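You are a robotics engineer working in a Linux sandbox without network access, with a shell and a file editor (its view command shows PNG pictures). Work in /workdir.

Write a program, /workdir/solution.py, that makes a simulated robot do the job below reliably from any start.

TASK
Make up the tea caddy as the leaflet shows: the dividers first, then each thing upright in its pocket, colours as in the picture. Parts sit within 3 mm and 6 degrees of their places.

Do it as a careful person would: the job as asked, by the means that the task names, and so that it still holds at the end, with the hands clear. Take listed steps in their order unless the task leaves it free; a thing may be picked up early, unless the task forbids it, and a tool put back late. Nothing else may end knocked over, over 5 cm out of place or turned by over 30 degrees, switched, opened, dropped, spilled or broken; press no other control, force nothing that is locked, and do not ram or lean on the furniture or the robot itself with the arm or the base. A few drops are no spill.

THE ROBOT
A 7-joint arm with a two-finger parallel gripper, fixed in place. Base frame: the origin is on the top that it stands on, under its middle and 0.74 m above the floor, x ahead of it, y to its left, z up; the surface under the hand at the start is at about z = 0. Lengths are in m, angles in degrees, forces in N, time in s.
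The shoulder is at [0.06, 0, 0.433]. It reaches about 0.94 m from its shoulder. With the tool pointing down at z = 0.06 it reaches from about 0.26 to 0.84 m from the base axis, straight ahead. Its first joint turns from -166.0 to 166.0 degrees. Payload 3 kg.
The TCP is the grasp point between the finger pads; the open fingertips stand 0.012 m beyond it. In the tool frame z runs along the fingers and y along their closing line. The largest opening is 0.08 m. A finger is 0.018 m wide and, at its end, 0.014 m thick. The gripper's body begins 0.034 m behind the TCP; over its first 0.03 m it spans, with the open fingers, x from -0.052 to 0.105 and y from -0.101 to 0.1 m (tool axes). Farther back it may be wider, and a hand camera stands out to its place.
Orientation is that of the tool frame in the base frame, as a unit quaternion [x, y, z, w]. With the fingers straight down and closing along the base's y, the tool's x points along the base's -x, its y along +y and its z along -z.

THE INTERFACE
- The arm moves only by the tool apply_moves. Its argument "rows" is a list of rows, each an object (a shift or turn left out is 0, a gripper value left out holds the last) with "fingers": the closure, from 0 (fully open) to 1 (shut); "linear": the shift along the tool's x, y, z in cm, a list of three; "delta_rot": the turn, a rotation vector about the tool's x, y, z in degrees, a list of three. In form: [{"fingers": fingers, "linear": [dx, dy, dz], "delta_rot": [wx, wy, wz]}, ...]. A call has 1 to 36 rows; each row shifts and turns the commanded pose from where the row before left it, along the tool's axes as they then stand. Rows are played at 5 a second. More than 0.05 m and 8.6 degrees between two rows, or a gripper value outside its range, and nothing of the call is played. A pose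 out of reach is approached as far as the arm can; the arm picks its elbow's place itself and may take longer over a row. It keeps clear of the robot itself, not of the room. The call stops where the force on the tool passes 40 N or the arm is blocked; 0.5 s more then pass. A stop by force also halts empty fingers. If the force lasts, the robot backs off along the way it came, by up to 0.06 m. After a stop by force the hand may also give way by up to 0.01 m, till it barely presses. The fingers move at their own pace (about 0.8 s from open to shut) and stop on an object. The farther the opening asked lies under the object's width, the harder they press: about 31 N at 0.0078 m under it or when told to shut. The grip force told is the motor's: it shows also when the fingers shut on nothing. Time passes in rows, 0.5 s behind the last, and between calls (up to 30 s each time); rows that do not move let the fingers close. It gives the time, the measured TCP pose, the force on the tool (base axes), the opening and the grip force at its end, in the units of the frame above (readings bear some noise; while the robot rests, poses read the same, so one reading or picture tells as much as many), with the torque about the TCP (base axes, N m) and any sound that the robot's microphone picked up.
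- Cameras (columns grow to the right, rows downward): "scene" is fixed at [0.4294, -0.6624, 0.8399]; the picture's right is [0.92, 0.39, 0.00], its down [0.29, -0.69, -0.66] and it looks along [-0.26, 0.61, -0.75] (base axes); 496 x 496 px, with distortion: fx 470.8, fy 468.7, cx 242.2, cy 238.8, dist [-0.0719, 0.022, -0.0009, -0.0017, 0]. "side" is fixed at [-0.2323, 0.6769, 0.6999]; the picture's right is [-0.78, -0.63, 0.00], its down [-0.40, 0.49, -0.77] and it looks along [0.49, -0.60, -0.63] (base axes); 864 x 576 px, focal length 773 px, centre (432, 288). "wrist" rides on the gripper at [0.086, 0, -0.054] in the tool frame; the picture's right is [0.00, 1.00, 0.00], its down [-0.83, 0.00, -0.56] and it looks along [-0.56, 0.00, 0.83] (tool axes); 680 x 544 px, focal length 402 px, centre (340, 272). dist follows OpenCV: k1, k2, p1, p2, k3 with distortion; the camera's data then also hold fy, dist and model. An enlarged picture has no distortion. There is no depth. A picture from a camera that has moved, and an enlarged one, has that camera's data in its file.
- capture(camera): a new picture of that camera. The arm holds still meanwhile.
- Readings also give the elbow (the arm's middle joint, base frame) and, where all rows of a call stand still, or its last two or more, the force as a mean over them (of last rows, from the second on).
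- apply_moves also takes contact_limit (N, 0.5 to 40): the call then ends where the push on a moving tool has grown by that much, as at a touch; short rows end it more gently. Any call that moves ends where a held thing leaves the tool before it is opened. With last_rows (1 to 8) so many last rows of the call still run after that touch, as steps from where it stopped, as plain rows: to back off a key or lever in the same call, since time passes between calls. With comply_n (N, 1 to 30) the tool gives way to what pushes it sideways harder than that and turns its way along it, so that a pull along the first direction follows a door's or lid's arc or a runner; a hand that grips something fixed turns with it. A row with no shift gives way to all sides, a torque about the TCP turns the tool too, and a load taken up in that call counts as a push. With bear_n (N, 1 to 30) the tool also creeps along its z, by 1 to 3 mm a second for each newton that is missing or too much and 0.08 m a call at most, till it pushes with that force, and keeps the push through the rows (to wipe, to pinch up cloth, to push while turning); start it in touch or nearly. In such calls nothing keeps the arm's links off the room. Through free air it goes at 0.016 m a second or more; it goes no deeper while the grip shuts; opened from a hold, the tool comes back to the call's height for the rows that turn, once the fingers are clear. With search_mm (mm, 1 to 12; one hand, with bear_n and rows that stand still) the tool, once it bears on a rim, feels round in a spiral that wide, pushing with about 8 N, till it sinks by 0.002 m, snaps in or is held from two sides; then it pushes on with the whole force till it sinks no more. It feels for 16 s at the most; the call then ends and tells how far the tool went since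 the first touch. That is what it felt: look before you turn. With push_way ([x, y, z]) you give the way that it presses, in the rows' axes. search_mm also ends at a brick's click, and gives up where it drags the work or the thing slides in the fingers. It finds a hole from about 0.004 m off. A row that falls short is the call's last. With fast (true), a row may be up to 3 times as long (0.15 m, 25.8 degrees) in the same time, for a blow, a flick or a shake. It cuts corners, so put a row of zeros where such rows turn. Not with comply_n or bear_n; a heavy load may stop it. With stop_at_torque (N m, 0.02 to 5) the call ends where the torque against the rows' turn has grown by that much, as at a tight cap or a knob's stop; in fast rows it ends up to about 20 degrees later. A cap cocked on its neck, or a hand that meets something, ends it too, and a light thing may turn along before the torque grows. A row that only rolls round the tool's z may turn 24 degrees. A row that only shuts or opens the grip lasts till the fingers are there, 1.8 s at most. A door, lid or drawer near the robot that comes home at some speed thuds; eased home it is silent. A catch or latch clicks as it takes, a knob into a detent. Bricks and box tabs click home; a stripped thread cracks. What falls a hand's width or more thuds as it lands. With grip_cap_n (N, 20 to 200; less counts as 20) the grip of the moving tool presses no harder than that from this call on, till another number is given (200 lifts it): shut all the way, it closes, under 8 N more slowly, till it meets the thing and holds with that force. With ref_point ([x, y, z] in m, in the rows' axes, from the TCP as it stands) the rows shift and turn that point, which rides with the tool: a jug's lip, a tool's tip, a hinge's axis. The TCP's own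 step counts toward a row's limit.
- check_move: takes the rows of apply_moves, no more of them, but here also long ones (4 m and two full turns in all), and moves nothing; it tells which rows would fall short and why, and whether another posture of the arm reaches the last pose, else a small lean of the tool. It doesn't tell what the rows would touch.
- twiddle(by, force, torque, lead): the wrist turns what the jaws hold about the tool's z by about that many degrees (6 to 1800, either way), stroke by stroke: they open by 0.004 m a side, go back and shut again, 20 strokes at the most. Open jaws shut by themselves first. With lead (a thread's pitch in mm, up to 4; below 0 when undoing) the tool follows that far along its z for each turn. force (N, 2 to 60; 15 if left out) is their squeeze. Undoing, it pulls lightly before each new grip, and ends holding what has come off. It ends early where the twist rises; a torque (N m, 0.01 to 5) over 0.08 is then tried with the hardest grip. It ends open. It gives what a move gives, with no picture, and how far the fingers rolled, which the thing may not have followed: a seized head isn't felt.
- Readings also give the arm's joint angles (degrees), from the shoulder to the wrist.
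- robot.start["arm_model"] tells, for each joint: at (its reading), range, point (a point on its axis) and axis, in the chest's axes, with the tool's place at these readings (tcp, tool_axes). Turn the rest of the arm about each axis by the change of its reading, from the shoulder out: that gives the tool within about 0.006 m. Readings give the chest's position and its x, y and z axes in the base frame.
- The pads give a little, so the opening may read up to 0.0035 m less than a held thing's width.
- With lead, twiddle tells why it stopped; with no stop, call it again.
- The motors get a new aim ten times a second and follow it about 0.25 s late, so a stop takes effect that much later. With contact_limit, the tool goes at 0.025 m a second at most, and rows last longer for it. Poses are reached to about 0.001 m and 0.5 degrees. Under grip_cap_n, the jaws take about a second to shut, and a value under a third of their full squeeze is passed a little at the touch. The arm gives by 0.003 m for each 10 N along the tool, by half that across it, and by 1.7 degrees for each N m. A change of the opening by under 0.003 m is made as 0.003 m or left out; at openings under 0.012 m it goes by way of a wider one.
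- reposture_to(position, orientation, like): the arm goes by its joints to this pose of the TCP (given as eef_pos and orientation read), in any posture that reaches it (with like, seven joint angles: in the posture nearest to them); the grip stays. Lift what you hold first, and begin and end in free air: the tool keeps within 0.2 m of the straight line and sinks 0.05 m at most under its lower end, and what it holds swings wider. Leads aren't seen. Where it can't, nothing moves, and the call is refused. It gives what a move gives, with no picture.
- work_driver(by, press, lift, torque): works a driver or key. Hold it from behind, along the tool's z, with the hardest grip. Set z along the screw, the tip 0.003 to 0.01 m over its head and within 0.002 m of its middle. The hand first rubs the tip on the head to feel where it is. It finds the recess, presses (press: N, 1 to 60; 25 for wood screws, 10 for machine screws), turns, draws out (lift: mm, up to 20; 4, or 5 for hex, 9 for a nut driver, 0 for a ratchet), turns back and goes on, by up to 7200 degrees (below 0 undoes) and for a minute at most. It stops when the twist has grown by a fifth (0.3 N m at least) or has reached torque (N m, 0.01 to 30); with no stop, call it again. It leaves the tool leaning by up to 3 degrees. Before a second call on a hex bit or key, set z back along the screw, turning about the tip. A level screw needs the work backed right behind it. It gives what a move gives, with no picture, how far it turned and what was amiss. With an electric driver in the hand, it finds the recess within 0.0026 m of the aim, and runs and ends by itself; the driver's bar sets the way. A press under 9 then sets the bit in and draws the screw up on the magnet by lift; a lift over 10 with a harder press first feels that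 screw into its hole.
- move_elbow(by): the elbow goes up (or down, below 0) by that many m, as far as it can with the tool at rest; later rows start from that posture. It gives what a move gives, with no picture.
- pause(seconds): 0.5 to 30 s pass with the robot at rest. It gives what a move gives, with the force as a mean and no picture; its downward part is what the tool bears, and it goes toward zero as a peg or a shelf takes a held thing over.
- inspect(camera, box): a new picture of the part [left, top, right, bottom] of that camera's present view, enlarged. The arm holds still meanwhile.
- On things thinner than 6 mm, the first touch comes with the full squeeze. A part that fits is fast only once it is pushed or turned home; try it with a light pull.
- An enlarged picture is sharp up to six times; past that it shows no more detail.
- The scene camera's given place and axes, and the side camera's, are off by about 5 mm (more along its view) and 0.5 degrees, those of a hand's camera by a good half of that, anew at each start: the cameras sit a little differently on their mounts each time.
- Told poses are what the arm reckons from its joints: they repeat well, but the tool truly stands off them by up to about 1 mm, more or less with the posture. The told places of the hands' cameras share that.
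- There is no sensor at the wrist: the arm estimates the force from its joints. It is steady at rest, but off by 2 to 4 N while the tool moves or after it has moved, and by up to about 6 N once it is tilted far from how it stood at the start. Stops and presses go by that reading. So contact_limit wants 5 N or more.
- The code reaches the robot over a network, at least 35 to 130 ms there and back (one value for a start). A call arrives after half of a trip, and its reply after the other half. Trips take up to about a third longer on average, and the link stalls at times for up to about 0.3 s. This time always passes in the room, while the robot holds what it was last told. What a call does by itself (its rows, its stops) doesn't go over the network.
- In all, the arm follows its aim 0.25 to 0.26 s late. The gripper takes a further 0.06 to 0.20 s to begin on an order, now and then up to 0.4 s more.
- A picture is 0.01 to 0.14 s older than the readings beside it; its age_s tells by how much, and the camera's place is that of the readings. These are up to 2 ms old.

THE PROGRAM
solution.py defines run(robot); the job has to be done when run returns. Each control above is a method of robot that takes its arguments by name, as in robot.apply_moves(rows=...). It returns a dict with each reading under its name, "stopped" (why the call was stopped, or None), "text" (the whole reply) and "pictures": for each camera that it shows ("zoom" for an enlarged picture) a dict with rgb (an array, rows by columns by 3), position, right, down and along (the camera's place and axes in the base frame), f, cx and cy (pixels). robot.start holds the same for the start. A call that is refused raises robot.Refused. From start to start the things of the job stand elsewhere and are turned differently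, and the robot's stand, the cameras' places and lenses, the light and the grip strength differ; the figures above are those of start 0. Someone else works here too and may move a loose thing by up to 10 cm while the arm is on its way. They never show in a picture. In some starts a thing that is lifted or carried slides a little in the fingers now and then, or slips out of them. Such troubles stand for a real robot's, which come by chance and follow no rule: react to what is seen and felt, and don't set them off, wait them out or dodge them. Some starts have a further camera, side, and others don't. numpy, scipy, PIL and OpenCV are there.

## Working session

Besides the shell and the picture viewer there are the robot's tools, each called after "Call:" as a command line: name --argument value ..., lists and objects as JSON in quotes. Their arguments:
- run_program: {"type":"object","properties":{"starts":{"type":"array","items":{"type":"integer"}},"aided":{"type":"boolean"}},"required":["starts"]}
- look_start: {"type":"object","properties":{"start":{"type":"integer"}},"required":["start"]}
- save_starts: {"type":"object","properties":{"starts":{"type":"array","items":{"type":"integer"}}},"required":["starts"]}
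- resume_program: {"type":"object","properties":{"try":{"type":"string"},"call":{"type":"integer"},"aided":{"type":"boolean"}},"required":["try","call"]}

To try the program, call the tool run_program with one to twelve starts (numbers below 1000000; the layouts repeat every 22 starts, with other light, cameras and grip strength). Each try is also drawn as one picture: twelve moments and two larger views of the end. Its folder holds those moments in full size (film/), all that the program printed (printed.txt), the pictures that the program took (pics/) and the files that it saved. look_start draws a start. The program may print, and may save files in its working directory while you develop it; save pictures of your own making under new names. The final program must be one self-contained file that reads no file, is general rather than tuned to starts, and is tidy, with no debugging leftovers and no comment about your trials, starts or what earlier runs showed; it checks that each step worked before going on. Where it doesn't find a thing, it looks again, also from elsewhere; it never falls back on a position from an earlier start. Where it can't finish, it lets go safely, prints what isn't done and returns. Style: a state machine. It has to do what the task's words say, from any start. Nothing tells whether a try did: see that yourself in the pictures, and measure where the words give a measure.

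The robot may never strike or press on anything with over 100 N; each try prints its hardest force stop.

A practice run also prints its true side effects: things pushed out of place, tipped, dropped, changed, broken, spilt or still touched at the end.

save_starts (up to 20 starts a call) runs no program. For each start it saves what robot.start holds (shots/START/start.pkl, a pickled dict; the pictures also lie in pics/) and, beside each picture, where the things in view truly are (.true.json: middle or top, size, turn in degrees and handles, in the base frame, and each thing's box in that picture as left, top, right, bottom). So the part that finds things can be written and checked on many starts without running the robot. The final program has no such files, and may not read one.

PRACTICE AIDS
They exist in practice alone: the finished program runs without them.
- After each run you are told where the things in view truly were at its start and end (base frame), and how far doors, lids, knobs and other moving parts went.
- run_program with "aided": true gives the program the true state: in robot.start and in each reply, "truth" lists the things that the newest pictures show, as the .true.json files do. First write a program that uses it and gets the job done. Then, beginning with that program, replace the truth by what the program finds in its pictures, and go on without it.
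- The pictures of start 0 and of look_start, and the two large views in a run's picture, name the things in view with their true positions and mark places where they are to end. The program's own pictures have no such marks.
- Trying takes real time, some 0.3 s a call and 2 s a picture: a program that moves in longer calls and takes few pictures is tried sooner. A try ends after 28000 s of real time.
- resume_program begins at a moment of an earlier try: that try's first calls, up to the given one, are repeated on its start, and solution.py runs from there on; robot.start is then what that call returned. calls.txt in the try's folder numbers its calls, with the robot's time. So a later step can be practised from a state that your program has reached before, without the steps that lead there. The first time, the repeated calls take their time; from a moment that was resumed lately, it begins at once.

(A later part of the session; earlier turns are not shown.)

```bash
cd /workdir && cat src/50_plan.py src/60_parts.py src/70_arm.py
```

```text
# ---------------------------------------------------------------- planning

TABLE = Solid(flat(0, 0, TRAY - 0.5), (3, 3, 0.5))
ROBOT = [STAND, MAST] + TRUNK
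TALLEST_PART = 0.074
ROUTE_MARGIN = 0.018
CARRY_HEIGHT = 0.095
JOINT_WEIGHT = np.array([0.6, 0.8, 0.6, 0.6, 0.7, 0.7, 0.25])


@dataclass(eq=False)
class Grip:
    """A tool pose in a part's frame, with the openings that go with it."""
    tool: np.ndarray
    ready: float
    asked: float
    held: float
    loose: float
    cost: float


def grips(spots, yaws, leans, held, ready, loose, asked=0.0, cost=0.0):
    """Grips at spots of a part; places and openings in mm."""
    openings = np.array([ready, asked, held, loose]) * MM
    return [Grip(pointing_down(np.array(spot) * MM, yaw, lean), *openings, cost + 4 * max(lean, -1.5 * lean))
            for spot in spots for yaw in yaws for lean in leans]


ALL_ROUND, LENGTHWISE, CROSSWISE = range(0, 360, 15), (90, -90), (0, 180)
LEANS = (0, 12, -12, 24, -22, 34)
GRIPS = {
    LONG_DIVIDER: grips([(0, 0, 22)], CROSSWISE, LEANS, 4.2, 26, 18),
    SHORT_DIVIDER: grips([(-9, 0, 22)], CROSSWISE, LEANS, 4.2, 26, 18),
    BLOCK: grips([(0, 0, 36)], LENGTHWISE, LEANS[:3], 38.2, 56, 52)
    + grips([(0, 0, 37)], CROSSWISE, LEANS[:3], 47, 64, 56, cost=60),
    POD: grips([(0, 0, 32.2)], ALL_ROUND, LEANS + (45,), 31.5, 48, 42)
    + grips([(0, 0, 36.7)], ALL_ROUND, LEANS, 31.5, 44, 42, cost=100),
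    CARTON: grips([(0, 0, 58)], CROSSWISE, LEANS, 47, 64, 56, asked=45)
    + grips([(0, 0, 65)], LENGTHWISE, LEANS, 30, 44, 38, asked=28, cost=120),
    POT: grips([(0, 0, 43)], LENGTHWISE, LEANS[:3], 73.6, 56, 62, asked=80)
    + grips([(52, 0, 43), (-52, 0, 43)], LENGTHWISE, LEANS[:3], 3.9, 20, 14, cost=200),
    LID: grips([(0, 0, 27)], range(0, 360, 30), LEANS[:4], 17, 36, 28),
    CUP: grips([(0, 0, 60)], ALL_ROUND, LEANS, 55.5, 74, 64)
    + grips([(0, 0, 65)], ALL_ROUND, LEANS, 55.5, 70, 64, cost=40)
    + [grip for yaw in ALL_ROUND for side in (-1, 1)
       for grip in grips([turn(2, yaw) @ (0, side * 26.7, 62)], [yaw], LEANS[:4], 3, 20, 12, cost=200)],
    CADDY: grips([(0, 64, 32), (0, -64, 32)], CROSSWISE, LEANS, 8.8, 30, 24),
}


def joint_distance(a, b):
    return np.linalg.norm((a - b) * JOINT_WEIGHT, axis=-1)


def turns_of(shape):
    """The turns about its upright axis that leave a shape as it was."""
    return [flat(0, 0, 0, yaw) for yaw in (range(0, 360, shape.period) if shape.period else ALL_ROUND)]


def surface_points(solids, step):
    points = []
    for solid in solids:
        local = box_points(-np.array(solid.half), solid.half, step)
        if solid.round:
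            local[:, :2] *= np.minimum(1, solid.half[0] / (np.hypot(local[:, 0], local[:, 1]) + 1e-9))[:, None]
        points.append(moved(solid.pose, local))
    return np.vstack(points)


@cache
def finger_points(opening):
    return surface_points(finger_solids(opening), 4.5 * MM)


def hand_cost(pose, opening, obstacles, own):
    """What it costs to bring the hand straight down to a pose; infinite where it would touch something."""
    near = [solid for solid in obstacles + ROBOT if solid.gap(pose[:3, 3]) < 0.17]
    fingers = least_gap(near + [TABLE], moved(pose, finger_points(opening))).min()
    body = moved(pose, HAND_BODY)
    body = least_gap(near + own + [TABLE], np.vstack([body, body + 0.04 * Z])).min()
    if fingers < 1.5 * MM or body < 4.5 * MM:
        return np.inf
    return 25 * max(7 - fingers / MM, 0) + 6 * max(20 - body / MM, 0)


@dataclass(eq=False)
class Station:
    """A tool pose with the pose above it, and the postures up there that can go down to it."""
    pose: np.ndarray
    above: np.ndarray
    postures: np.ndarray
    costs: np.ndarray

    def nearest(self, joints, count):
        """The best postures to go to from these joint angles, and what each costs."""
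        costs = self.costs + joint_distance(self.postures, joints)
        order = np.argsort(costs)[:count]
        return self.postures[order], costs[order]


class Site:
    """The surroundings of one place where the hand is to work."""

    def __init__(self, obstacles, own, tall, foot):
        self.obstacles, self.own, self.tall = obstacles, own, tall
        self.rise = max(CARRY_HEIGHT - foot, 0.06)
        self.known = {}

    def station(self, pose, opening):
        key = (opening, *pose.round(4).flat)
            self.known[key] = self.work_out(pose, opening)

    def work_out(self, pose, opening):
        cost = hand_cost(pose, opening, self.obstacles, self.own)
        if np.isinf(cost):
            return None
        above = shifted(pose, self.rise * Z)
        postures, costs = good_postures([above, pose], self.tall)
        return Station(pose, above, postures, costs + cost) if len(costs) else None


def best_transfer(options, start, target, turns, pick, put, joints):
    """The grip, station and postures that take a part from its start pose to its target most easily."""
    best = (np.inf, None)
    for grip in sorted(options, key=lambda option: option.cost):
        if grip.cost + 60 > best[0]:
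            break
        first = pick.station(start @ grip.tool, grip.ready)
        if first is None:
            continue
        costs = grip.cost + first.costs + 0.2 * joint_distance(first.postures, joints)
        if costs.min() > best[0]:
            continue
        for second in filter(None, (put.station(target @ spin @ grip.tool, grip.loose) for spin in turns)):
            totals = costs + (joint_distance(first.postures[:, None], second.postures) + second.costs).min(1)
            if totals.min() < best[0]:
                best = (totals.min(), (grip, replace(first, costs=totals)))
    return best[1]


def route(start, goal, tall, load, most_tilt, attempt=0):
    """Postures to pass between two postures, such that the hand and its load stay clear; None if there are none."""
    points = np.vstack([HAND_OUTLINE, load])
    ends = Postures([start, goal])
    upright = ends.rotation[0].T @ Z
    least_up = min(np.cos(np.radians(most_tilt)), (ends.rotation[1] @ upright)[2] - 0.1)
    shares = np.linspace(0, 1, 14)

    def room(joints):
        arm = Postures(joints.reshape(-1, 7))
        world = arm.on_tool(points)
        gaps = np.minimum(least_gap(tall + ROBOT, world), world[..., 2] - TALLEST_PART).min(1)
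        gaps = np.minimum(gaps, arm.link_gap(tall) + 0.008)
        return np.where((arm.rotation @ upright)[:, 2] > least_up, gaps, -1).reshape(joints.shape[:-1])

    def clear(first, last):
        gaps = room(np.atleast_2d(first)[:, None] + shares[:, None] * np.atleast_2d(last - first)[:, None])
        near_ends = np.minimum(gaps[:, :1] + 0.05 * shares, gaps[:, -1:] + 0.05 * (1 - shares)) - 2 * MM
        return (gaps >= np.minimum(ROUTE_MARGIN, near_ends)).all(1)

    if attempt < 2 and clear(start, goal)[0]:
        return []
    random, leaving, arriving = np.random.default_rng(attempt), np.empty((0, 7)), np.empty((0, 7))
    for scatter in (6, 12, 20, 30):
        vias = start + random.uniform(0, 1, (120, 1)) * (goal - start)
        vias = vias + scatter * (random.normal(size=vias.shape) - (0, 0.5, 0, 0.3, 0, 0, 0))
        vias = vias[(Postures(vias).slack() > 3) & (room(vias) > ROUTE_MARGIN + 4 * MM)]
        vias = vias[np.argsort(joint_distance(start, vias) + joint_distance(vias, goal))][:50]
        if not len(vias):
            continue
        out, back = clear(start, vias), clear(vias, goal)
        if (out & back).any():
            return [vias[out & back][0]]
        leaving, arriving = np.vstack([leaving, vias[out][:3]]), np.vstack([arriving, vias[back][:3]])
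    for via in leaving if len(arriving) else ():
        onward = arriving[clear(via, arriving)]
        if len(onward):
            return [via, onward[0]]
    return None


def looking_down(camera, yaw, lean):
    """The tool pose that has the camera at a place."""
    pose = pointing_down((0, 0, 0), yaw, lean)
    return shifted(pose, np.asarray(camera) - pose[:3, :3] @ CAMERA_AT)


# ------------------------------------------------------------------ things

BACK_ROW, FRONT_ROW = 34.75, -27.25
SURE_CREDIT, LEAST_CREDIT = 0.5, 0.25
CLEAR_FACING = 0.5


@dataclass(eq=False)
class Thing:
    """Something on the table.  A part has a place in the frame of its holder, so deep under the holder's rim."""
    name: str
    shape: Shape
    colour: Colour
    holder: "Thing" = None
    place: np.ndarray = None
    depth: float = 0.0
    loose_pose: np.ndarray = None
    seat: np.ndarray = None
    last_seen: np.ndarray = None
    rack: np.ndarray = None
    facing: float = 0.0
    setbacks: int = 0
    bad_grips: list = field(default_factory=list)

    @property
    def seated(self):
        return self.seat is not None

    @property
    def pose(self):
        """Where it is, if that is known; a seated part rides with its holder."""
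        if not self.seated:
            return self.loose_pose
        return None if self.holder.pose is None else self.holder.pose @ self.seat

    @pose.setter
    def pose(self, pose):
        if self.seated:
            seat = inverse(self.holder.pose) @ pose
            self.seat = flat(*seat[:2, 3], self.place[2, 3], yaw_of(seat))
        else:
            self.loose_pose = pose

    @property
    def solids(self):
        return [] if self.pose is None else placed(self.pose, self.shape.solids)

    @property
    def facing_known(self):
        return not self.shape.gaps or self.facing >= CLEAR_FACING

    @property
    def grips(self):
        """Its grips, made dearer by each like one that has gone wrong."""
        def failures(grip):
            return sum(shift < 6 * MM and angle < 20 for shift, angle in
                       (distance(grip.tool, bad.tool) for bad in self.bad_grips))

        return [replace(grip, cost=grip.cost + 400 * failures(grip)) for grip in GRIPS[self.shape]]

    def rides_on(self, other):
        return self.seated and (self.holder is other or self.holder.rides_on(other))

    def lose(self):
        self.last_seen = self.last_seen if self.pose is None else self.pose[:3, 3]
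        self.loose_pose, self.seat, self.facing = None, None, 0.0

    def offset(self, pose):
        """How the part's top lies, at a pose, to the nearest of the alike turns of its place."""
        top = frame(self.shape.size * Z)
        offset = inverse(self.holder.pose @ self.place @ top) @ pose @ top
        spin = yaw_of(offset) - (wrapped(yaw_of(offset), self.shape.period) if self.shape.period else 0)
        return offset @ flat(0, 0, 0, -spin)

    def in_place(self, pose, tolerance):
        offset = self.offset(pose)
        return np.hypot(*offset[:2, 3]) < tolerance and abs(offset[2, 3]) < 3 * MM and distance(offset, frame())[1] < 5

    def settle(self):
        """Counts the part as seated if it lies close enough to its place."""
        if self.in_place(self.pose, 2.3 * MM):
            offset = self.offset(self.pose)
            self.seat = self.place @ flat(*offset[:2, 3], 0, yaw_of(offset))
        return self.seated


def leaflet_steps(caddy):
    """The parts, grouped by the leaflet's steps."""
    def part(name, shape, colour, x, y, z=FLOOR, yaw=0.0, holder=caddy):
        return Thing(name, shape, colour, holder, flat(x * MM, y * MM, z * MM, yaw), holder.shape.size[2] - z * MM)

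    block = part("pod block", BLOCK, BROWN, 0, BACK_ROW)
    pot = part("sugar pot", POT, WHITE, 0, FRONT_ROW)
    return [[part("long divider", LONG_DIVIDER, BAMBOO, 0, SLOT_Y)],
            [part("left divider", SHORT_DIVIDER, BAMBOO, -SLOT_X, 0, yaw=90),
             part("right divider", SHORT_DIVIDER, BAMBOO, SLOT_X, 0, yaw=90)],
            [block],
            [part(f"{name} pod", POD, colour, x, 0, HOLE_FLOOR, holder=block) for name, colour, x in
             (("purple", PURPLE, 0), ("gold", GOLD, -HOLE_PITCH), ("teal", TEAL, HOLE_PITCH))],
            [part(f"{name} carton", CARTON, colour, x, BACK_ROW) for name, colour, x in
             (("red", RED, -108.7), ("yellow", YELLOW, -76.8), ("blue", BLUE, 108.7), ("green", GREEN, 76.8))],
            [pot],
            [part("lid", LID, BAMBOO, 0, 0, 40 - LID_PLUG, holder=pot)],
            [part("left cup", CUP, WHITE, -92.75, FRONT_ROW), part("right cup", CUP, WHITE, 92.75, FRONT_ROW)]]


class Table:
    """What is known of the things on the table."""

    def __init__(self):
        self.caddy = Thing("caddy", CADDY, BROWN)
        self.leaflet = Thing("leaflet", LEAFLET, ANY)
        self.tub = Thing("tub", TUB, TEAL)
        self.steps = leaflet_steps(self.caddy)
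        self.parts = [part for step in self.steps for part in step]
        self.by_size = sorted(self.parts, key=lambda part: -part.shape.size.prod())
        self.things = [self.caddy, self.leaflet, self.tub] + self.parts
        self.free_spots = []

    def solids(self, *left_out):
        return [solid for thing in self.things if thing not in left_out for solid in thing.solids]

    def tall(self):
        """What stands higher than the parts do; until the leaflet is found, it may be anywhere."""
        return self.leaflet.solids or [Solid(flat(1.4, 0, 0.1), (1, 1, 0.17))]

    def site(self, part, pose):
        return Site(self.solids(part), placed(pose, part.shape.solids), self.tall(), pose[2, 3])

    def note_free_spot(self, part):
        """Keeps the spot that a part is lifted from, as one where something can stand."""
        if part.shape in DIVIDERS:
            part.rack = part.pose if part.rack is None else part.rack
        elif tilt_of(part.pose) < 1 and part.pose[2, 3] < 7 * MM:
            self.free_spots.append(part.pose[:3, 3])

    def spots_for(self, part):
        """Poses at which a part may be set down, those with the most room first."""
        if part.shape in DIVIDERS:
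            return [] if part.rack is None else [part.rack]
        spots = np.reshape(self.free_spots, (-1, 3))
        room = np.minimum(least_gap(self.solids(part), spots + 0.02 * Z), STAND.gap(spots + 0.07 * Z) - 0.06)
        order = [index for index in np.argsort(-room) if room[index] > np.hypot(*part.shape.size[:2]) / 2 + 0.01]
        return [flat(*spots[index], yaw_of(part.pose) + yaw) for index in order
                for yaw in ((0, 90) if part.shape.period else (0,))]

    def model(self, thing):
        """A thing with all that is seated in it."""
        riders = [(self.model(part), part.seat) for part in self.parts if part.seated and part.holder is thing]
        return Model(thing.shape, thing.colour, riders, thing.depth - 6 * MM if thing.seated else -np.inf)

    def around(self, thing):
        """The solids of all but a thing and what is seated in it."""
        return self.solids(thing, *[part for part in self.parts if part.rides_on(thing)])

    def sight(self, thing, view, prior, guess=None):
        return fit(view, self.model(thing), thing.pose if guess is None else guess, prior, self.around(thing))

    def note_facing(self, thing, sightings):
        """Gathers evidence of which way round a thing stands, and turns its pose if that is wrong."""
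        thing.facing += sum(facing(sighting, thing.shape, self.solids(thing)) for sighting in sightings)
        if thing.facing < 0:
            thing.pose, thing.facing = thing.pose @ flat(0, 0, 0, 180), -thing.facing

    def discover(self, thing, views, least_credit, witnesses=(), drift=2):
        """Looks for a thing, in the free space that the views show."""
        others = self.around(thing)

        def allowed(spots):
            reach = np.hypot(*spots.T)
            return (reach > 0.12) & (reach < 0.9) & (least_gap(others, np.c_[spots, np.full(len(spots), 0.008)]) > 0.004)

        found = detect(views, list(witnesses), self.model(thing), others, allowed, drift)
        if not found or found[0][0] < least_credit:
            return False
        thing.pose = max(found[0][1], key=lambda sighting: sighting.support * sighting.length).pose
        return True

    def refine(self, things, views, mount, spread):
        """Fits the things to all the views at once, and returns the camera's mount that goes with that."""
        for shift in (spread, 1):
            groups = [[self.sight(thing, view, doubt(shift, 2, 0.3, 0.4 * shift)) for view in views] for thing in things]
            groups = [[seen for seen in group if seen.support > 0.35 and seen.length > 0.06] for group in groups]
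            level = [flat(*thing.pose[:2, 3], 0 if thing is self.caddy else TRAY / 2, yaw_of(thing.pose))
                     for thing in things]
            priors = [doubt(8, 0.7 if thing is self.caddy else 2, 0.15, 2) for thing in things]
            mount, poses = adjust(mount, groups, level, priors)
            for thing, pose in zip(things, poses):
                thing.pose = pose
            for view in views:
                view.mount = mount
        return mount


# --------------------------------------------------------------------- arm

LEAST_ROW = 3 * MM
TOUCH = 8.0
NO_LOAD = np.empty((0, 3))


def row_between(start, end):
    step = inverse(start) @ end
    return {"linear": (100 * step[:3, 3]).tolist(),
            "delta_rot": Rotation.from_matrix(step[:3, :3]).as_rotvec(degrees=True).tolist()}


class Arm:
    """The robot's controls.

    Its pose is kept in the same reckoning as that of the hand camera.  Its aim is the pose that it
    was last told, from which the next rows go on.
    """

    def __init__(self, robot):
        self.robot, self.mount, self.bias = robot, MOUNT, np.zeros(3)
        self.read(robot.start)

    def read(self, reply):
        self.pose = self.aim = frame(reply["eef_pos"] + self.bias, Rotation.from_quat(reply["orientation"]).as_matrix())
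        self.joints = np.array(reply["joint angles"], float)
        self.gap, self.stopped = reply["finger_gap"], bool(reply.get("stopped"))

    def call(self, control, **arguments):
        """Whether a moving control ran to its end."""
        self.stopped = False
        try:
            self.read(control(**arguments))
        except self.robot.Refused:
            return False
        return not self.stopped

    def look(self, free=True):
        """A view from the hand camera; while the hand is free, it also shows where the aim is."""
        picture = self.robot.capture(camera="wrist")["pictures"]["wrist"]
        axes = np.column_stack([picture["right"], picture["down"], picture["along"]])
        tool = frame(picture["position"], Rotation.from_matrix(axes).as_matrix()) @ inverse(MOUNT)
        self.bias = self.bias + 0.2 * (tool - self.pose)[:3, 3]
        self.pose, self.aim = tool, shifted(self.aim, 0.3 * free * (tool - self.aim)[:3, 3])
        return View(picture, tool, self.gap, self.mount)

    def play(self, path, touch=None, **first_row):
        """Takes the tool through poses, a row for each; whether it got to the last."""
        rows = [row_between(a, b) for a, b in pairwise([self.aim] + path)]
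        rows[0].update(first_row)
        limit = {"contact_limit": touch} if touch else {}
        shift, angle = np.inf, np.inf
        if self.call(self.robot.apply_moves, rows=rows, **limit):
            shift, angle = distance(self.pose, path[-1])
        if shift < 4 * MM and angle < 2:
            self.aim = path[-1]
        return self.aim is path[-1]

    def set_gap(self, gap):
        return self.play([self.aim] * 2, fingers=float(np.clip(1 - gap / WIDEST, 0, 1)))

    def go(self, goal, step=0.02, touch=None):
        """Moves straight to a pose, or up to a touch.  The arm ignores tiny rows, so those go by way of a hop."""
        length, angle = distance(self.aim, goal)
        count = int(np.clip(np.ceil(max(length / step, angle / 5)), 1, 35))
        hop = length < LEAST_ROW
        end = shifted(goal, 1.3 * LEAST_ROW * Z) if hop else goal
        path = [between(self.aim, end, share) for share in np.linspace(0, 1, count + 1)[1:]]
        start, way = self.aim, (goal - self.aim)[:3, 3]
        arrived = self.play(path + [goal] if hop else path, touch)
        if self.stopped and not hop:
            self.aim = between(start, goal, (self.pose - start)[:3, 3] @ way / length ** 2)
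        return arrived

    def circle(self, middle, radius):
        """Moves the tool round a level circle and back to its middle."""
        steps = np.arange(1, 14)
        radii = radius * np.minimum(1, np.minimum(steps, steps[-1] - steps) / 1.5)
        return self.play([shifted(middle, offset) for offset in turn(2, 36 * steps) @ X * radii[:, None]])

    def rise_to(self, height):
        return height < self.pose[2, 3] + LEAST_ROW or self.go(shifted(self.aim, (height - self.aim[2, 3]) * Z))

    def follow(self, postures):
        """Goes through postures by the joints, in hops that are short enough to keep to the planned way."""
        for start, end in pairwise([self.joints] + postures):
            for share in np.linspace(0, 1, int(joint_distance(start, end) / 75) + 2)[1:]:
                joints = start + share * (end - start)
                pose = Postures(joints).pose()
                if not self.call(self.robot.reposture_to, position=(pose[:3, 3] - self.bias).tolist(),
                                 orientation=Rotation.from_matrix(pose[:3, :3]).as_quat().tolist(), like=joints.tolist()):
                    return False
                self.aim = pose
        return True

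    def swing(self, station, tall, load=NO_LOAD, most_tilt=180):
        """Brings the tool above a station, in the best of its postures that a clear route leads to."""
        for attempt, rank in enumerate((0, 1, 0, 3, 0, 6)):
            posture = station.nearest(self.joints, rank + 1)[0][-1]
            vias = route(self.joints, posture, tall, load, most_tilt, attempt)
            if vias is not None and self.follow(vias + [posture]):
                return self.go(station.above)
            if self.stopped:
                break
        return False
```

```bash
cd /workdir && sed -n 1,300p src/80_job.py
```

```text
# ------------------------------------------------------------ the machine

FAINTLY_SEEN, SEEN, WELL_SEEN, CLEARLY_BETTER = 0.33, 0.42, 0.55, 0.1
JUST_GRASPED = (0.8, 0.7, 0.5, 0.4, 0.15, 0.5)
HELD_STEADY = (0.2, 0.3, 0.15, 0.3, 0.1, 0.3)
HELD_PIVOTED = (0.2, 0.5, 0.4, 0.5, 3.0, 0.5)
HELD_SLID = (1.0, 0.7, 3.5, 1.2, 3.0, 1.2)
PIVOTS = (-36, -24, -12, 12, 24, 36)
MOST_SETBACKS = 6
MOST_STEPS = 900
SURVEY_HEIGHT = 0.42
MOST_MISSES = 4
HOVER, PRESS, SPOT_DEPTH = 4 * MM, 2.2 * MM, 8 * MM
CIRCLES = MM * np.array([1.2, 1.8, 2.4, 3.0])


class State(Enum):
    SURVEY = auto()
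    FIND = auto()
    CHOOSE = auto()
    APPROACH = auto()
    GRASP = auto()
    SLIDE = auto()
    CARRY = auto()
    ALIGN = auto()
    INSERT = auto()
    RELEASE = auto()
    INSPECT = auto()
    RETIRE = auto()
    DONE = auto()


@dataclass
class Transfer:
    """A part on its way to its place, or to a spot on the table."""
    part: Thing
    grip: Grip
    station: Station
    spot: np.ndarray = None
    spin: np.ndarray = None
    grasped: np.ndarray = None
    in_hand: np.ndarray = None
    misses: int = 0

    @property
    def target(self):
        return self.part.holder.pose @ self.part.place if self.spot is None else self.spot

    @property
    def depth(self):
        return self.part.depth if self.spot is None else SPOT_DEPTH

    def tool_at(self, height):
        """The tool pose that holds the part so high over its target."""
        return shifted(self.target @ self.spin @ inverse(self.in_hand), height * Z)

    def foot_heights(self, tool):
        """How high over its target the corners of the part's foot are at a tool pose."""
        return moved(tool @ self.in_hand, self.part.shape.corners)[:, 2] - self.target[2, 3]

    def slide_since(self, in_hand):
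        corners = self.part.shape.corners
        return np.linalg.norm(moved(self.in_hand, corners) - moved(in_hand, corners), axis=1).max()


def azimuth_of(point):
    return np.degrees(np.arctan2(point[1], point[0]))


def overviews(reach=0.44, height=0.62, azimuths=(-63, -21, 21, 63), yaw=0):
    return [looking_down(turn(2, azimuth) @ (reach, 0, height), azimuth + yaw, CAMERA_LEAN) for azimuth in azimuths]


def close_views(point, height, yaws):
    """Tool poses that look down on a point, with the camera turned in different ways."""
    azimuth = azimuth_of(point)
    camera = turn(2, azimuth) @ (max(np.hypot(*point[:2]), 0.34), 0, height)
    return [looking_down(camera, azimuth + yaw, 25 if yaw else CAMERA_LEAN) for yaw in yaws]


def raised_views(tool):
    """Tool poses over this one at which a held part stays upright."""
    return [frame(tool[:3, 3] + rise * Z, turn(2, yaw) @ tool[:3, :3]) for rise in (0.12, 0.24) for yaw in (0, 60, -60)]


def side_views(pose):
    """Tool poses that look at the long sides of a thing, aslant."""
    return [looking_down(pose[:3, 3] + turn(2, yaw) @ (-back, 0, height), yaw, lean)
            for back, height, lean in ((0.15, 0.24, 5), (0.09, 0.3, 22), (0.2, 0.32, 8))
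            for yaw in yaw_of(pose) + np.array([90, -90])]


def corner_error(shape, pose, wanted):
    """How far sideways the foot of a thing is from where it should be, at worst."""
    corners = shape.corners * bool(shape.period)
    return np.linalg.norm((moved(pose, corners) - moved(wanted, corners))[:, :2], axis=1).max()


class Job:
    """The state machine: each state is a method that acts, checks the outcome and names the next state."""

    def __init__(self, robot):
        self.arm, self.table = Arm(robot), Table()
        self.transfer = None
        self.slid = False

    def run(self):
        state = State.SURVEY
        for _ in range(MOST_STEPS):
            state = getattr(self, state.name.lower())()
            if state is State.DONE:
                return
        self.retire()

    # Looking

    @property
    def holding(self):
        return self.transfer is not None and self.transfer.in_hand is not None

    def swing(self, station):
        if not self.holding:
            return self.arm.swing(station, self.table.tall())
        shape = self.transfer.part.shape
        load = moved(self.transfer.in_hand, surface_points(shape.solids, 0.03))
        return self.arm.swing(station, self.table.tall(), load, 22 if shape is POT else 40)

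    def views_from(self, poses):
        """Yields a view from each of the poses that the arm can get to."""
        for pose in poses:
            tall = self.table.tall()
            postures, costs = good_postures([pose], tall)
            clear = least_gap(tall + ROBOT, moved(pose, HAND_OUTLINE)).min() > 0.03
            if clear and len(costs) and self.swing(Station(pose, pose, postures, costs)):
                yield self.look()

    def look(self, spreads=HELD_STEADY, free=True):
        """A new view; a held part is measured in it."""
        view = self.arm.look(free)
        if self.holding:
            self.measure_held(view, spreads)
        return view

    def measure_held(self, view, spreads):
        """Finds how the part lies in the fingers: about as before, or else slid or swung between the pads."""
        transfer, part = self.transfer, self.transfer.part

        def sight(pivot, spreads):
            guess = view.tool @ PADS @ frame(rotation=turn(1, pivot)) @ inverse(PADS) @ transfer.grasped
            return fit(view, self.table.model(part), guess, doubt_in_hand(view.tool, guess, spreads))

        steady, slid = sight(0, spreads), sight(0, HELD_SLID)
        possible = spreads is HELD_PIVOTED or slid.pose[2, 3] < steady.pose[2, 3] + 0.5 * MM
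        seen = slid if possible and slid.support > steady.support + CLEARLY_BETTER else steady
        if seen.support < WELL_SEEN:
            swung = max((sight(pivot, HELD_SLID) for pivot in PIVOTS), key=lambda sighting: sighting.support)
            seen = swung if swung.support > max(WELL_SEEN, seen.support + 2 * CLEARLY_BETTER) else seen
        part.pose, transfer.in_hand = seen.pose, inverse(view.tool) @ seen.pose
        if seen is not steady or spreads is not HELD_STEADY:
            transfer.grasped = transfer.in_hand
        view.load = part.solids

    def locate(self, thing, view, tilt):
        """A sighting of a standing thing, about where it is taken to be."""
        level = flat(*thing.pose[:3, 3], yaw_of(thing.pose))
        seen, pushed = (self.table.sight(thing, view, prior, level)
                        for prior in (doubt(0.8, 0.5, tilt, 0.4), doubt(4, 1 + tilt, tilt, 2.5)))
        return pushed if pushed.support > max(SEEN, seen.support + CLEARLY_BETTER) else seen

    def track(self, thing, view, tilt=0.12):
        """Updates the pose of a standing thing from a view; False if it is not about where it was."""
        seen = self.locate(thing, view, tilt)
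        shown = seen.support > (FAINTLY_SEEN if thing is self.table.caddy or thing.setbacks > 1 else SEEN)
        if shown:
            thing.pose = seen.pose
        return shown

    def learn_facing(self, thing):
        for view in self.views_from(side_views(thing.pose)):
            if not self.track(thing, view):
                return thing.lose()
            self.table.note_facing(thing, [self.table.sight(thing, view, doubt(0.5, 0.5, 0.1, 0.3))])
            if thing.facing_known:
                return

    def survey(self):
        """Finds the caddy, calibrates the camera on it and finds the rest."""
        arm, table, caddy = self.arm, self.table, self.table.caddy
        arm.rise_to(SURVEY_HEIGHT)
        views = list(self.views_from(overviews()))
        further = self.views_from(overviews(0.36, 0.55, (40, 0, -40, -90, 90), 60))
        for thing in (caddy, table.leaflet):
            while not table.discover(thing, views, SURE_CREDIT, drift=5):
                views.append(next(further, None))
                if views[-1] is None:
                    return State.RETIRE
        views += self.views_from(close_views(caddy.pose[:3, 3], 0.36, (90, 0, -90)))
        arm.mount = table.refine([caddy], views, arm.mount, 4)
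        table.discover(table.tub, views, 0.1)
        found = [caddy] + [part for part in table.by_size if table.discover(part, views, SURE_CREDIT)]
        arm.mount = table.refine(found, views, arm.mount, 1.5)
        for thing in found:
            if thing.shape.gaps:
                table.note_facing(thing, [table.sight(thing, view, doubt(1, 1, 0.2, 0.4)) for view in views])
        return State.CHOOSE

    def missing(self):
        return [thing for thing in [self.table.caddy] + self.table.by_size
                if thing.pose is None and not thing.seated and thing.setbacks < MOST_SETBACKS]

    def find(self):
        """Looks for the missing things, first around where they were last seen and then all over the table."""
        table, missing, views = self.table, self.missing(), []
        if self.holding:
            missing, poses = [table.caddy], raised_views(self.transfer.station.above)
        else:
            poses = [pose for thing in missing[:2] if thing.last_seen is not None
                     for pose in close_views(thing.last_seen, 0.42, (0, 70, -70))]
            poses += overviews(0.58, 0.5, (70, 35, -35, -70)) + overviews(0.36, 0.5, (-95, -60, -25, 25, 60, 95), 50)
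        self.arm.rise_to(0.16)
        for view in self.views_from(poses):
            found = [thing.pose is not None or table.discover(thing, [view], SURE_CREDIT, views) for thing in missing]
            views.append(view)
            if all(found):
                break
        for thing in missing:
            if thing.pose is None and not table.discover(thing, views, LEAST_CREDIT):
                thing.setbacks += 1 if self.holding else MOST_SETBACKS // 2
            elif thing.shape.gaps:
                table.note_facing(thing, [table.sight(thing, view, doubt(1, 1, 0.2, 0.4)) for view in views])
        if not self.holding:
            return State.CHOOSE
        return State.CARRY if table.caddy.pose is not None and table.caddy.facing_known else self.put_aside("no caddy")

    # Planning

    def choose(self):
        """Picks the next part in the leaflet's order that the hand can take to its place."""
        table, self.transfer = self.table, None
        if self.missing():
            return State.FIND
        if table.caddy.pose is None:
            return State.RETIRE
        if not self.slid:
            self.slid, self.transfer = True, self.plan_slide()
        for step in table.steps:
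            waiting = [part for part in step if not part.seated and part.pose is not None
                       and part.setbacks < MOST_SETBACKS and (part.holder is table.caddy or part.holder.seated)]
            for part in [table.caddy] + waiting:
                if not part.facing_known and self.transfer is None:
                    self.learn_facing(part)
                    if part.pose is None:
                        return State.FIND
            for plan in (self.plan, self.plan_detour):
                for part in waiting:
                    self.transfer = self.transfer or plan(part)
            if self.transfer:
                return State.APPROACH
            if step[0].shape in DIVIDERS and not all(part.seated for part in step):
                break
        return State.INSPECT

    def plan(self, part, spot=None, grips=None):
        target = part.holder.pose @ part.place if spot is None else spot
        found = best_transfer(grips or part.grips, part.pose, target, turns_of(part.shape),
                              self.table.site(part, part.pose), self.table.site(part, target), self.arm.joints)
        return found and Transfer(part, *found, spot)

    def plan_if(self, part, mover, pose):
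        """Whether a part could be taken to its place if a thing stood elsewhere."""
        actual, mover.pose = mover.pose, pose
        possible = self.plan(part) is not None
        mover.pose = actual
        return possible

    def plan_detour(self, part):
        """Plans to set a part, or a neighbour that is in its way, down on a free spot."""
        def away(other):
            return distance(other.pose, part.pose)[0]

        loose = [other for other in self.table.parts if not other.seated and other.pose is not None
                 and other.shape not in DIVIDERS and away(other) < 0.15]
        for mover in sorted(loose, key=away):
            if mover is not part and not self.plan_if(part, mover, None):
                continue
            for spot in self.table.spots_for(mover)[:6]:
                transfer = self.plan(mover, spot)
                if transfer and self.plan_if(part, mover, spot):
                    return transfer
        return None

    def plan_slide(self):
        """Plans to slide the caddy a little outward if it stands too near the robot to work in."""
        caddy = self.table.caddy
        room = STAND.gap(moved(caddy.pose, CADDY.edges["point"]) * (1, 1, 0) + STAND.pose[2, 3] * Z).min()
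        if room > 0.05:
            return None
        side = np.sign(caddy.pose[:3, 1] @ caddy.pose[:3, 3])
        return self.plan(caddy, shifted(caddy.pose, min(0.04, 0.075 - room) * side * caddy.pose[:3, 1]),
                         [grip for grip in caddy.grips if grip.tool[1, 3] * side > 0])
```

```bash
cd /workdir && sed -n 300,560p src/80_job.py; cat exp/trace.py; cat summ.py
```

```text
                         [grip for grip in caddy.grips if grip.tool[1, 3] * side > 0])

    # Handling

    def setback(self, reason, lost=False):
        """Gives up this try at a part, with the hand open and clear."""
        part, grip = self.transfer.part, self.transfer.grip
        print(f"{part.name}: {reason}")
        part.setbacks += 1
        part.bad_grips.append(grip)
        self.transfer.in_hand = None
        self.arm.set_gap(grip.ready)
        self.arm.rise_to(self.transfer.station.above[2, 3])
        if lost:
            part.lose()
        return State.CHOOSE

    def approach(self):
        """Brings the open hand down to just over the part, watching the part on the way."""
        arm, part, grip = self.arm, self.transfer.part, self.transfer.grip
        planned = part.pose
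        arm.set_gap(grip.ready)
        if not self.swing(self.transfer.station):
            return self.setback("no way to it")
        if not self.track(part, self.look()):
            return self.setback("not where it was", lost=True)
        if corner_error(part.shape, part.pose, planned) > 5 * MM:
            return State.CHOOSE
        over = part.shape.size[2] - grip.tool[2, 3] + FINGERTIP + 12 * MM
        if not arm.go(shifted(part.pose @ grip.tool, over * Z), touch=TOUCH):
            return self.setback("the hand was stopped over it")
        if not self.track(part, self.look()):
            return self.setback("not where it was", lost=True)
        return State.GRASP

    def gripping(self):
        gap, grip = self.arm.gap, self.transfer.grip
        return abs(gap - grip.held) < min(2.5 * MM, abs(gap - grip.asked))

    def grasp(self):
        arm, transfer = self.arm, self.transfer
        part, grip = transfer.part, transfer.grip
        if not arm.go(part.pose @ grip.tool, 4 * MM, TOUCH):
            return self.setback("the fingers were stopped beside it")
        arm.set_gap(grip.asked)
        if not self.gripping():
            return self.setback("the fingers did not close on it", lost=True)
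        if part is self.table.caddy:
            return State.SLIDE
        self.table.note_free_spot(part)
        transfer.grasped = transfer.in_hand = inverse(arm.look().tool) @ part.pose
        self.look(JUST_GRASPED)
        if not (arm.rise_to(transfer.station.above[2, 3]) and self.gripping()):
            return self.setback("it did not come up", lost=True)
        self.look()
        return State.CARRY

    def slide(self):
        arm, caddy, grip = self.arm, self.table.caddy, self.transfer.grip
        arm.go(self.transfer.spot @ grip.tool, 4 * MM, 4 * TOUCH)
        caddy.pose = arm.pose @ inverse(grip.tool)
        caddy.pose = flat(*caddy.pose[:2, 3], 0, yaw_of(caddy.pose))
        arm.set_gap(grip.loose)
        arm.rise_to(self.transfer.station.above[2, 3])
        if not self.track(caddy, self.look()):
            caddy.lose()
        return State.CHOOSE

    def dropped(self):
        self.transfer.part.pose = self.arm.pose @ self.transfer.in_hand
        return self.setback("it slipped out of the fingers", lost=True)

    def carry(self):
        """Takes the part to over its target."""
        arm, transfer = self.arm, self.transfer
        site, choices = self.table.site(transfer.part, transfer.target), []
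        for spin in turns_of(transfer.part.shape):
            station = site.station(transfer.target @ spin @ inverse(transfer.in_hand), transfer.grip.loose)
            if station:
                choices.append((station.nearest(arm.joints, 1)[1][0], spin, station))
        for _, transfer.spin, transfer.station in sorted(choices, key=lambda choice: choice[0])[:4]:
            arrived = self.swing(transfer.station)
            if not self.gripping():
                return self.dropped()
            if arrived:
                return State.ALIGN
        return self.put_aside("no way to its place")

    def put_aside(self, reason):
        """Sends the held part to a free spot instead, to be gripped anew."""
        transfer, part = self.transfer, self.transfer.part
        print(f"{part.name}: {reason}")
        part.setbacks += 1
        part.bad_grips.append(transfer.grip)
        spots = self.table.spots_for(part)
        if not spots or part.setbacks > MOST_SETBACKS + 3:
            return State.RETIRE
        transfer.spot, transfer.misses = spots[part.setbacks % len(spots)], 0
        self.arm.rise_to(transfer.station.above[2, 3])
        return State.CARRY

    def measure(self):
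        """Measures the held part and the caddy in one picture; False if the caddy is needed and gone."""
        view = self.look()
        return self.transfer.spot is not None or self.track(self.table.caddy, view)

    def sidestep(self):
        """The small shift that gives the part most room on its way down past its neighbours."""
        transfer = self.transfer
        foot = moved(transfer.target, surface_points(transfer.part.shape.solids[:1], 0.008) * (1, 1, 0))
        shifts = lattice([0, -2.5, 2.5], [0, -2.5, 2.5], [0]) * MM
        points = foot + shifts[:, None] + (transfer.depth + 2 * HOVER) * Z
        room = least_gap(self.table.solids(transfer.part), points).min(1)
        return shifts[np.argmax(np.minimum(room, 3 * MM) - 0.1 * np.abs(shifts).sum(1))]

    def align(self):
        """Lowers the part to just over its pocket, correcting its way by the pictures."""
        arm, transfer = self.arm, self.transfer
        expected = transfer.target
        if not self.measure():
            self.table.caddy.lose()
            return State.FIND
        if distance(expected, transfer.target)[0] > 8 * MM:
            return State.CARRY
        aside, hover = self.sidestep(), transfer.depth + HOVER
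        for height in (transfer.foot_heights(arm.pose).min() - HOVER, hover, hover):
            free = arm.go(shifted(transfer.tool_at(max(height, hover)), aside), touch=TOUCH)
            if not self.gripping():
                return self.dropped()
            if not free:
                return self.missed()
            if height == hover:
                wanted = transfer.tool_at(hover)
                self.measure()
                if corner_error(transfer.part.shape, *(tool @ transfer.in_hand for tool in (wanted, transfer.tool_at(hover)))) < MM:
                    break
        return State.INSERT

    def missed(self):
        """Lifts the part off what it has caught on, to try again."""
        transfer, holder, caddy = self.transfer, self.transfer.part.holder, self.table.caddy
        self.arm.rise_to(transfer.station.above[2, 3])
        if not self.gripping():
            return self.dropped()
        self.look(HELD_PIVOTED)
        if transfer.spot is None and holder is not caddy:
            for view in self.views_from(raised_views(transfer.station.above)[-1:]):
                if self.track(caddy, view):
                    self.track(holder, view)
        transfer.misses += 1
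        return State.CARRY if transfer.misses < MOST_MISSES else self.put_aside("it does not go in")

    def give(self, free):
        """How far over its aim the arm holds each corner of the part."""
        return self.transfer.foot_heights(self.arm.look(free).tool) - self.transfer.foot_heights(self.arm.aim)

    def ease_to(self, height, slack):
        """Presses the part lightly down to a height; while something holds it up, it circles, wider and deeper.

        The slack is the arm's give while the part hangs free.  False if the part stays caught or shifts in the fingers.
        """
        def caught():
            return give.max() > MM or min(np.ptp(give), np.ptp(give - slack)) > 0.5 * MM

        arm, transfer = self.arm, self.transfer
        arm.go(transfer.tool_at(height), 2 * MM)
        give, before = self.give(free=False), transfer.in_hand
        if not caught():
            return True
        for radius in CIRCLES:
            arm.circle(transfer.tool_at(height - radius + CIRCLES[0]), radius)
            give = self.give(free=False)
            if not caught():
                break
        self.look(HELD_PIVOTED, free=False)
        return give.max() < 1.3 * MM and transfer.slide_since(before) < 3 * MM

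    def insert(self):
        """Feels the part into its pocket and lowers it until it stands on the floor."""
        arm, transfer = self.arm, self.transfer
        if not arm.go(transfer.tool_at(transfer.depth + HOVER / 2), touch=2 * TOUCH):
            return self.missed()
        slack, height = self.give(free=True), transfer.depth
        for _ in range(3):
            if not self.ease_to(height - PRESS, slack):
                break
            arm.go(transfer.tool_at(-PRESS), 2 * MM, TOUCH)
            height = transfer.foot_heights(arm.pose).mean()
            if height < min(4 * MM, transfer.depth / 2) and self.gripping():
                self.centre_holder(height)
                return State.RELEASE
        return self.missed()

    def centre_holder(self, height):
        """Uses the inserted part to draw its holder back, if that has been pushed aside in its own pocket."""
        holder = self.transfer.part.holder
        if self.transfer.spot is None and holder.seated and not holder.in_place(holder.pose, 1.5 * MM):
            holder.seat = holder.place
            self.arm.go(self.transfer.tool_at(height))

    def release(self):
        """Lets go, draws the hand back and checks that the part has stayed in its place."""
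        arm, transfer, part = self.arm, self.transfer, self.transfer.part
        arm.set_gap(transfer.grip.loose)
        transfer.in_hand = None
        arm.rise_to(transfer.station.above[2, 3])
        part.pose = transfer.target @ transfer.spin
        views = chain([self.look()], self.views_from(raised_views(arm.pose)[:3]))
        view = next((view for view in views if self.track(part, view, tilt=1.5)), None)
        if view is None:
            return self.setback("not where it was put", lost=True)
        if transfer.spot is None:
            self.track(self.table.caddy, view)
            if not part.settle():
                return self.setback("not in its place")
        return State.CHOOSE

    # Finishing

    def inspect(self):
        """Looks over the caddy from several sides; a part that has left its place is taken up again."""
        table, caddy = self.table, self.table.caddy
        best = {part: (0.0, None) for part in table.parts if part.seated}
        self.arm.rise_to(0.16)
        for view in self.views_from(close_views(caddy.pose[:3, 3], 0.33, (0, 70, -70))):
            for part in best if self.track(caddy, view) else ():
                seen = self.locate(part, view, 1.0)
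                if seen.length > 0.06 and seen.support >= best[part][0]:
                    best[part] = seen.support, inverse(caddy.pose) @ seen.pose
        state = State.RETIRE
        for part, (support, pose) in best.items():
            if pose is None or part.holder.pose is None or table.model(part).riders:
                continue
            if support < FAINTLY_SEEN or not part.in_place(caddy.pose @ pose, 3 * MM):
                print(f"{part.name}: it has left its place")
                part.lose()
                part.pose = caddy.pose @ pose if support > SEEN else None
                part.setbacks, state = part.setbacks + 2, State.CHOOSE
        return state

    def retire(self):
        """Lets go of anything that is held, lifts the hand clear and reports."""
        if self.holding:
            lowest = (self.arm.pose @ self.transfer.in_hand)[2, 3]
            self.arm.go(shifted(self.arm.pose, -lowest * Z), 5 * MM, TOUCH)
            self.arm.set_gap(self.transfer.grip.loose)
        self.arm.rise_to(0.2)
        undone = [part.name for part in self.table.parts if not part.seated]
        print("Not in place: " + ", ".join(undone) if undone else "The tea caddy is made up.")
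        return State.DONE


def run(robot):
    Job(robot).run()


# ---- development wrapper
import pickle, time, traceback
np.set_printoptions(precision=2, suppress=True, linewidth=200)
LOG = []
TRUE_NAME = {'red': 'breakfast tea carton', 'yellow': 'camomile tea carton', 'green': 'mint tea carton', 'blue': 'jasmine tea carton', 'gold': 'gold coffee pod', 'purple': 'purple coffee pod', 'teal': 'teal coffee pod', 'long': 'long divider', 'pod': 'pod block', 'sugar': 'sugar pot', 'lid': 'sugar pot lid', 'caddy': 'tea caddy'}
def true_name(n):
    w = n.split(); return TRUE_NAME.get(w[0]) or ('tea cup' if w[-1] == 'cup' else 'short divider')
class Spy:
    def __init__(s, robot): s.robot, s.start, s.Refused, s.n, s.pics, s.truth, s.t = robot, robot.start, robot.Refused, 0, 0, None, 0
    def __getattr__(s, name):
        def f(**k):
            s.n += 1
            try: r = getattr(s.robot, name)(**k)
            except s.robot.Refused as e:
                print('   #%d %s REFUSED %s' % (s.n, name, str(e)[:200]), np.array(s.last['joint angles']), '->', np.array(k.get('like', []))); raise
            if name in ('capture', 'inspect'): s.pics += 1; s.truth = r.get('truth')
            else:
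                s.t = r.get('t', s.t); s.last = r
                if r.get('stopped'): print('   #%d %s stopped: %s z=%.4f F=%s gap=%.4f' % (s.n, name, r['stopped'].replace('the force on the tool changed by as much as was asked', 'touch').split('; the commanded pose now lies')[0], r['eef_pos'][2], r['wrist_force'], r['finger_gap']))
            return r
        return f
def true_pose(spy, thing, near):
    c = [t for t in spy.truth or [] if t['name'] == true_name(thing.name)]
    if not c: return None
    t = min(c, key=lambda t: np.linalg.norm(np.array(t['centre'][:2]) - near[:2, 3]))
    return t
def cmp_truth(spy, thing):
    if thing.pose is None: return ''
    t = true_pose(spy, thing, thing.pose)
    if t is None: return ''
    mid = moved(thing.pose, thing.shape.size * Z / 2)
    d = (mid - t['centre']) * 1000
    return ' err %s yaw %.2f tilt %.2f/%s' % (d, wrapped(yaw_of(thing.pose) - t['yaw'], thing.shape.period) if thing.shape.period else 0, tilt_of(thing.pose), t['tilt'])
def verdict(things):
    cad = [t for t in things if t[0] == 'tea caddy']
    if not cad: return 'no caddy'
    C = flat(cad[0][1][0], cad[0][1][1], cad[0][1][2] - 0.016, cad[0][2]); T = Table(); out = []; worst = 0
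    def nominal(p): return C if p is T.caddy else nominal(p.holder) @ p.place
    for p in T.parts:
        P = nominal(p); mid = moved(P, p.shape.size * Z / 2)
        c = [t for t in things if t[0] == true_name(p.name)]
        if not c: out.append(p.name + ' unseen'); continue
        t = min(c, key=lambda t: np.linalg.norm(t[1] - mid)); e = np.linalg.norm(t[1] - mid) * 1000
        a = abs(wrapped(t[2] - yaw_of(P), p.shape.period)) if p.shape.period else 0
        worst = max(worst, e)
        if e > 2.8 or a > 4 or t[3] > 3: out.append('%s %.1f mm %.0f deg tilt %s' % (p.name, e, a, t[3]))
    return ('BAD ' + '; '.join(out) if out else 'OK') + ' worst %.1f' % worst
def run(robot):
    spy = Spy(robot); job = Job(spy); t0 = time.process_time()
    g = globals(); real_fit = g['fit']; fits = []
    def logged_fit(*a, **k):
        r = real_fit(*a, **k); fits.append(r); return r
    g['fit'] = logged_fit
    for st in State:
        if st is State.DONE: continue
        def wrap(f, st=st):
            def w():
                tr = job.transfer
                print('%s %s #%d t=%.0f cpu=%.0f' % (st.name, tr.part.name if tr else '', spy.n, spy.t, time.process_time() - t0), ('miss %d' % tr.misses) if tr and tr.misses else '')
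                out = f()
                if st is State.CHOOSE and job.transfer:
                    tr = job.transfer; T = tr.grip.tool
                    print('   plan', tr.part.name, 'grip', T[:3, 3] * 1000, 'yaw %.0f lean %.0f' % (yaw_of(T) + 180, np.degrees(np.arcsin(T[2, 0]))), 'cost %.0f' % tr.station.costs.min(), 'spot' if tr.spot is not None else '')
                if st is State.SURVEY:
                    print('   mount', nudge_between(MOUNT, job.arm.mount) * np.array([1000] * 3 + [57.3] * 3))
                    for th in job.table.things: print('  ', th.name, None if th.pose is None else th.pose[:3, 3] * 1000, '' if th.pose is None else '%.1f' % yaw_of(th.pose), 'facing %.1f' % th.facing if th.shape.gaps else '')
                if st is State.INSERT and tr.in_hand is not None:
                    print('   inserted', nudge_between(tr.target @ tr.spin, job.arm.pose @ tr.in_hand) * np.array([1000] * 3 + [57.3] * 3), 'F', spy.last['wrist_force'])
                if st is State.RELEASE and tr.part.seated:
                    print('   seat', nudge_between(tr.part.place, tr.part.seat) * np.array([1000] * 3 + [57.3] * 3))
                return out
            return w
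        setattr(job, st.name.lower(), wrap(getattr(job, st.name.lower())))
    look, track = job.look, job.track
    def logged_look(*a, **k):
        del fits[:]
        before = {t.name: t.pose for t in job.table.things}
        tr = job.transfer; grasped = tr.grasped if job.holding else None
        v = look(*a, **k)
        LOG.append(dict(aim=job.arm.aim, pic=spy.pics, call=spy.n, tool=v.tool, gap=v.gap, mount=v.mount, truth=spy.truth, poses=before, joints=job.arm.joints, part=tr.part.name if tr else None, grasped=grasped, in_hand=tr.in_hand if tr else None, force=getattr(spy, 'last', {}).get('wrist_force')))
        if job.holding:
            print('   p%d held sup %s gap %.1f d %s%s' % (spy.pics, np.array([f.support for f in fits]), v.gap * 1000, nudge_between(inverse(tr.grip.tool), tr.in_hand) * np.array([1000] * 3 + [57.3] * 3), cmp_truth(spy, tr.part)))
        return v
    def logged_track(thing, view, *a, **k):
        del fits[:]; old = thing.pose
        ok = track(thing, view, *a, **k)
        print('   p%d %s sup %s len %.0f moved %s%s' % (spy.pics, thing.name, np.array([f.support for f in fits]), fits[-1].length * 1000, (nudge_between(old, thing.pose) * np.array([1000] * 3 + [57.3] * 3))[[0, 1, 2, 5]], cmp_truth(spy, thing)))
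        return ok
    job.look, job.track = logged_look, logged_track
    locate = job.locate
    def logged_locate(thing, view, tilt):
        seen = locate(thing, view, tilt)
        if thing.seated and job.transfer is None:
            print('     insp %s sup %.2f len %.0f off %s' % (thing.name, seen.support, seen.length * 1000, nudge_between(frame(), thing.offset(seen.pose)) * np.array([1000] * 3 + [57.3] * 3)))
        return seen
    job.locate = logged_locate
    circle = job.arm.circle
    def logged_circle(middle, radius):
        tr = job.transfer
        print('   circle %.1f at %.1f held %s F %s' % (radius * 1000, tr.foot_heights(job.arm.aim).mean() * 1000, (tr.foot_heights(job.arm.pose) - tr.foot_heights(job.arm.aim)) * 1000, spy.last['wrist_force']))
        return circle(middle, radius)
    job.arm.circle = logged_circle
    try: job.run()
    except Exception: print(traceback.format_exc())
    pickle.dump(LOG, open('log.pkl', 'wb'))
    if spy.truth: print('FINAL', verdict([(t['name'], t['centre'], t['yaw'], t['tilt']) for t in spy.truth]))
    print((' ' * 1999 + '\n') * 2)
    print('END calls %d pics %d t=%.0f cpu=%.0f' % (spy.n, spy.pics, spy.t, time.process_time() - t0))
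# usage: python3 summ.py runs/019*   -> anomalies of traced runs
import sys,re
def vec(s): return [float(x) for x in s.split()]
for d in sys.argv[1:]:
    print('==',d); state=''; last=None; refused=0; circ=[]
    for l in open(d+'/printed.txt'):
        l=l.rstrip()
        if not l or l.startswith('...'): continue
        if re.match(r'[A-Z]{4,} ',l) and not l.startswith(('END','FINAL')):
            if circ: print('  ',state,'circles',' '.join(circ)); circ=[]
            state=l.split(' t=')[0]
            if l.startswith('GRASP'): last=None
            if l.startswith(('FIND','SLIDE')): print('  ',l)
            continue
        m=re.match(r'\s+p(\d+) held sup \[(.*?)\] gap (\S+) d \[(.*?)\](.*)',l)
        if m:
            s,dv=vec(m[2]),vec(m[4])
            if max(s)<0.45 or (last and max(abs(a-b) for a,b in zip(dv,last))>0.6) or (not last and max(map(abs,dv))>1.6): print('  ',state,'|',re.sub(r'\s+',' ',l)[:150], 'was',last)
            last=dv; continue
        m=re.match(r'\s+p(\d+) (.*?) sup \[(.*?)\] len (\d+) moved \[(.*?)\]',l)
        if m:
            if (max(vec(m[3]))<0.48 and not (m[2]=='sugar pot' and 'lid' in state)) or max(map(abs,vec(m[5])))>2.2: print('  ',state,'|',re.sub(r'\s+',' ',l)[:140])
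            continue
        if l.startswith('     insp'):
            m=re.match(r'\s+insp (.*?) sup (\S+) len (\d+) off \[(.*?)\]',l); o=vec(m[4])
            if int(m[3])>60 and (float(m[2])<0.36 or max(map(abs,o[:3]))>2.2 or max(map(abs,o[3:]))>3.5): print('  ',re.sub(r'\s+',' ',l))
            continue
        if 'REFUSED' in l: refused+=1; continue
        if 'circle' in l: w=l.split(); circ.append(w[1]+'@'+w[3]); continue
        if 'stopped' in l and l.startswith('   #'):
            if not state.startswith('INSERT') or 'touch' not in l: print('  ',state,'|',l.strip()[:170])
            continue
        if l.startswith('   plan'):
            if 'spot' in l or float(l.split('cost')[1].split()[0])>700: print('  ',l.strip())
            continue
        if l.startswith('   seat') or l.startswith('   inserted') or l.startswith('   mount'): continue
        if l.startswith('   ') and state.startswith('SURVEY'):
            if 'None' in l: print('  ',l.strip())
            continue
        print('  ',l[:200] if l.startswith(('END','FINAL','The','Not')) else state+' > '+l[:200], 'refused %d'%refused if l.startswith('END') else '')
```

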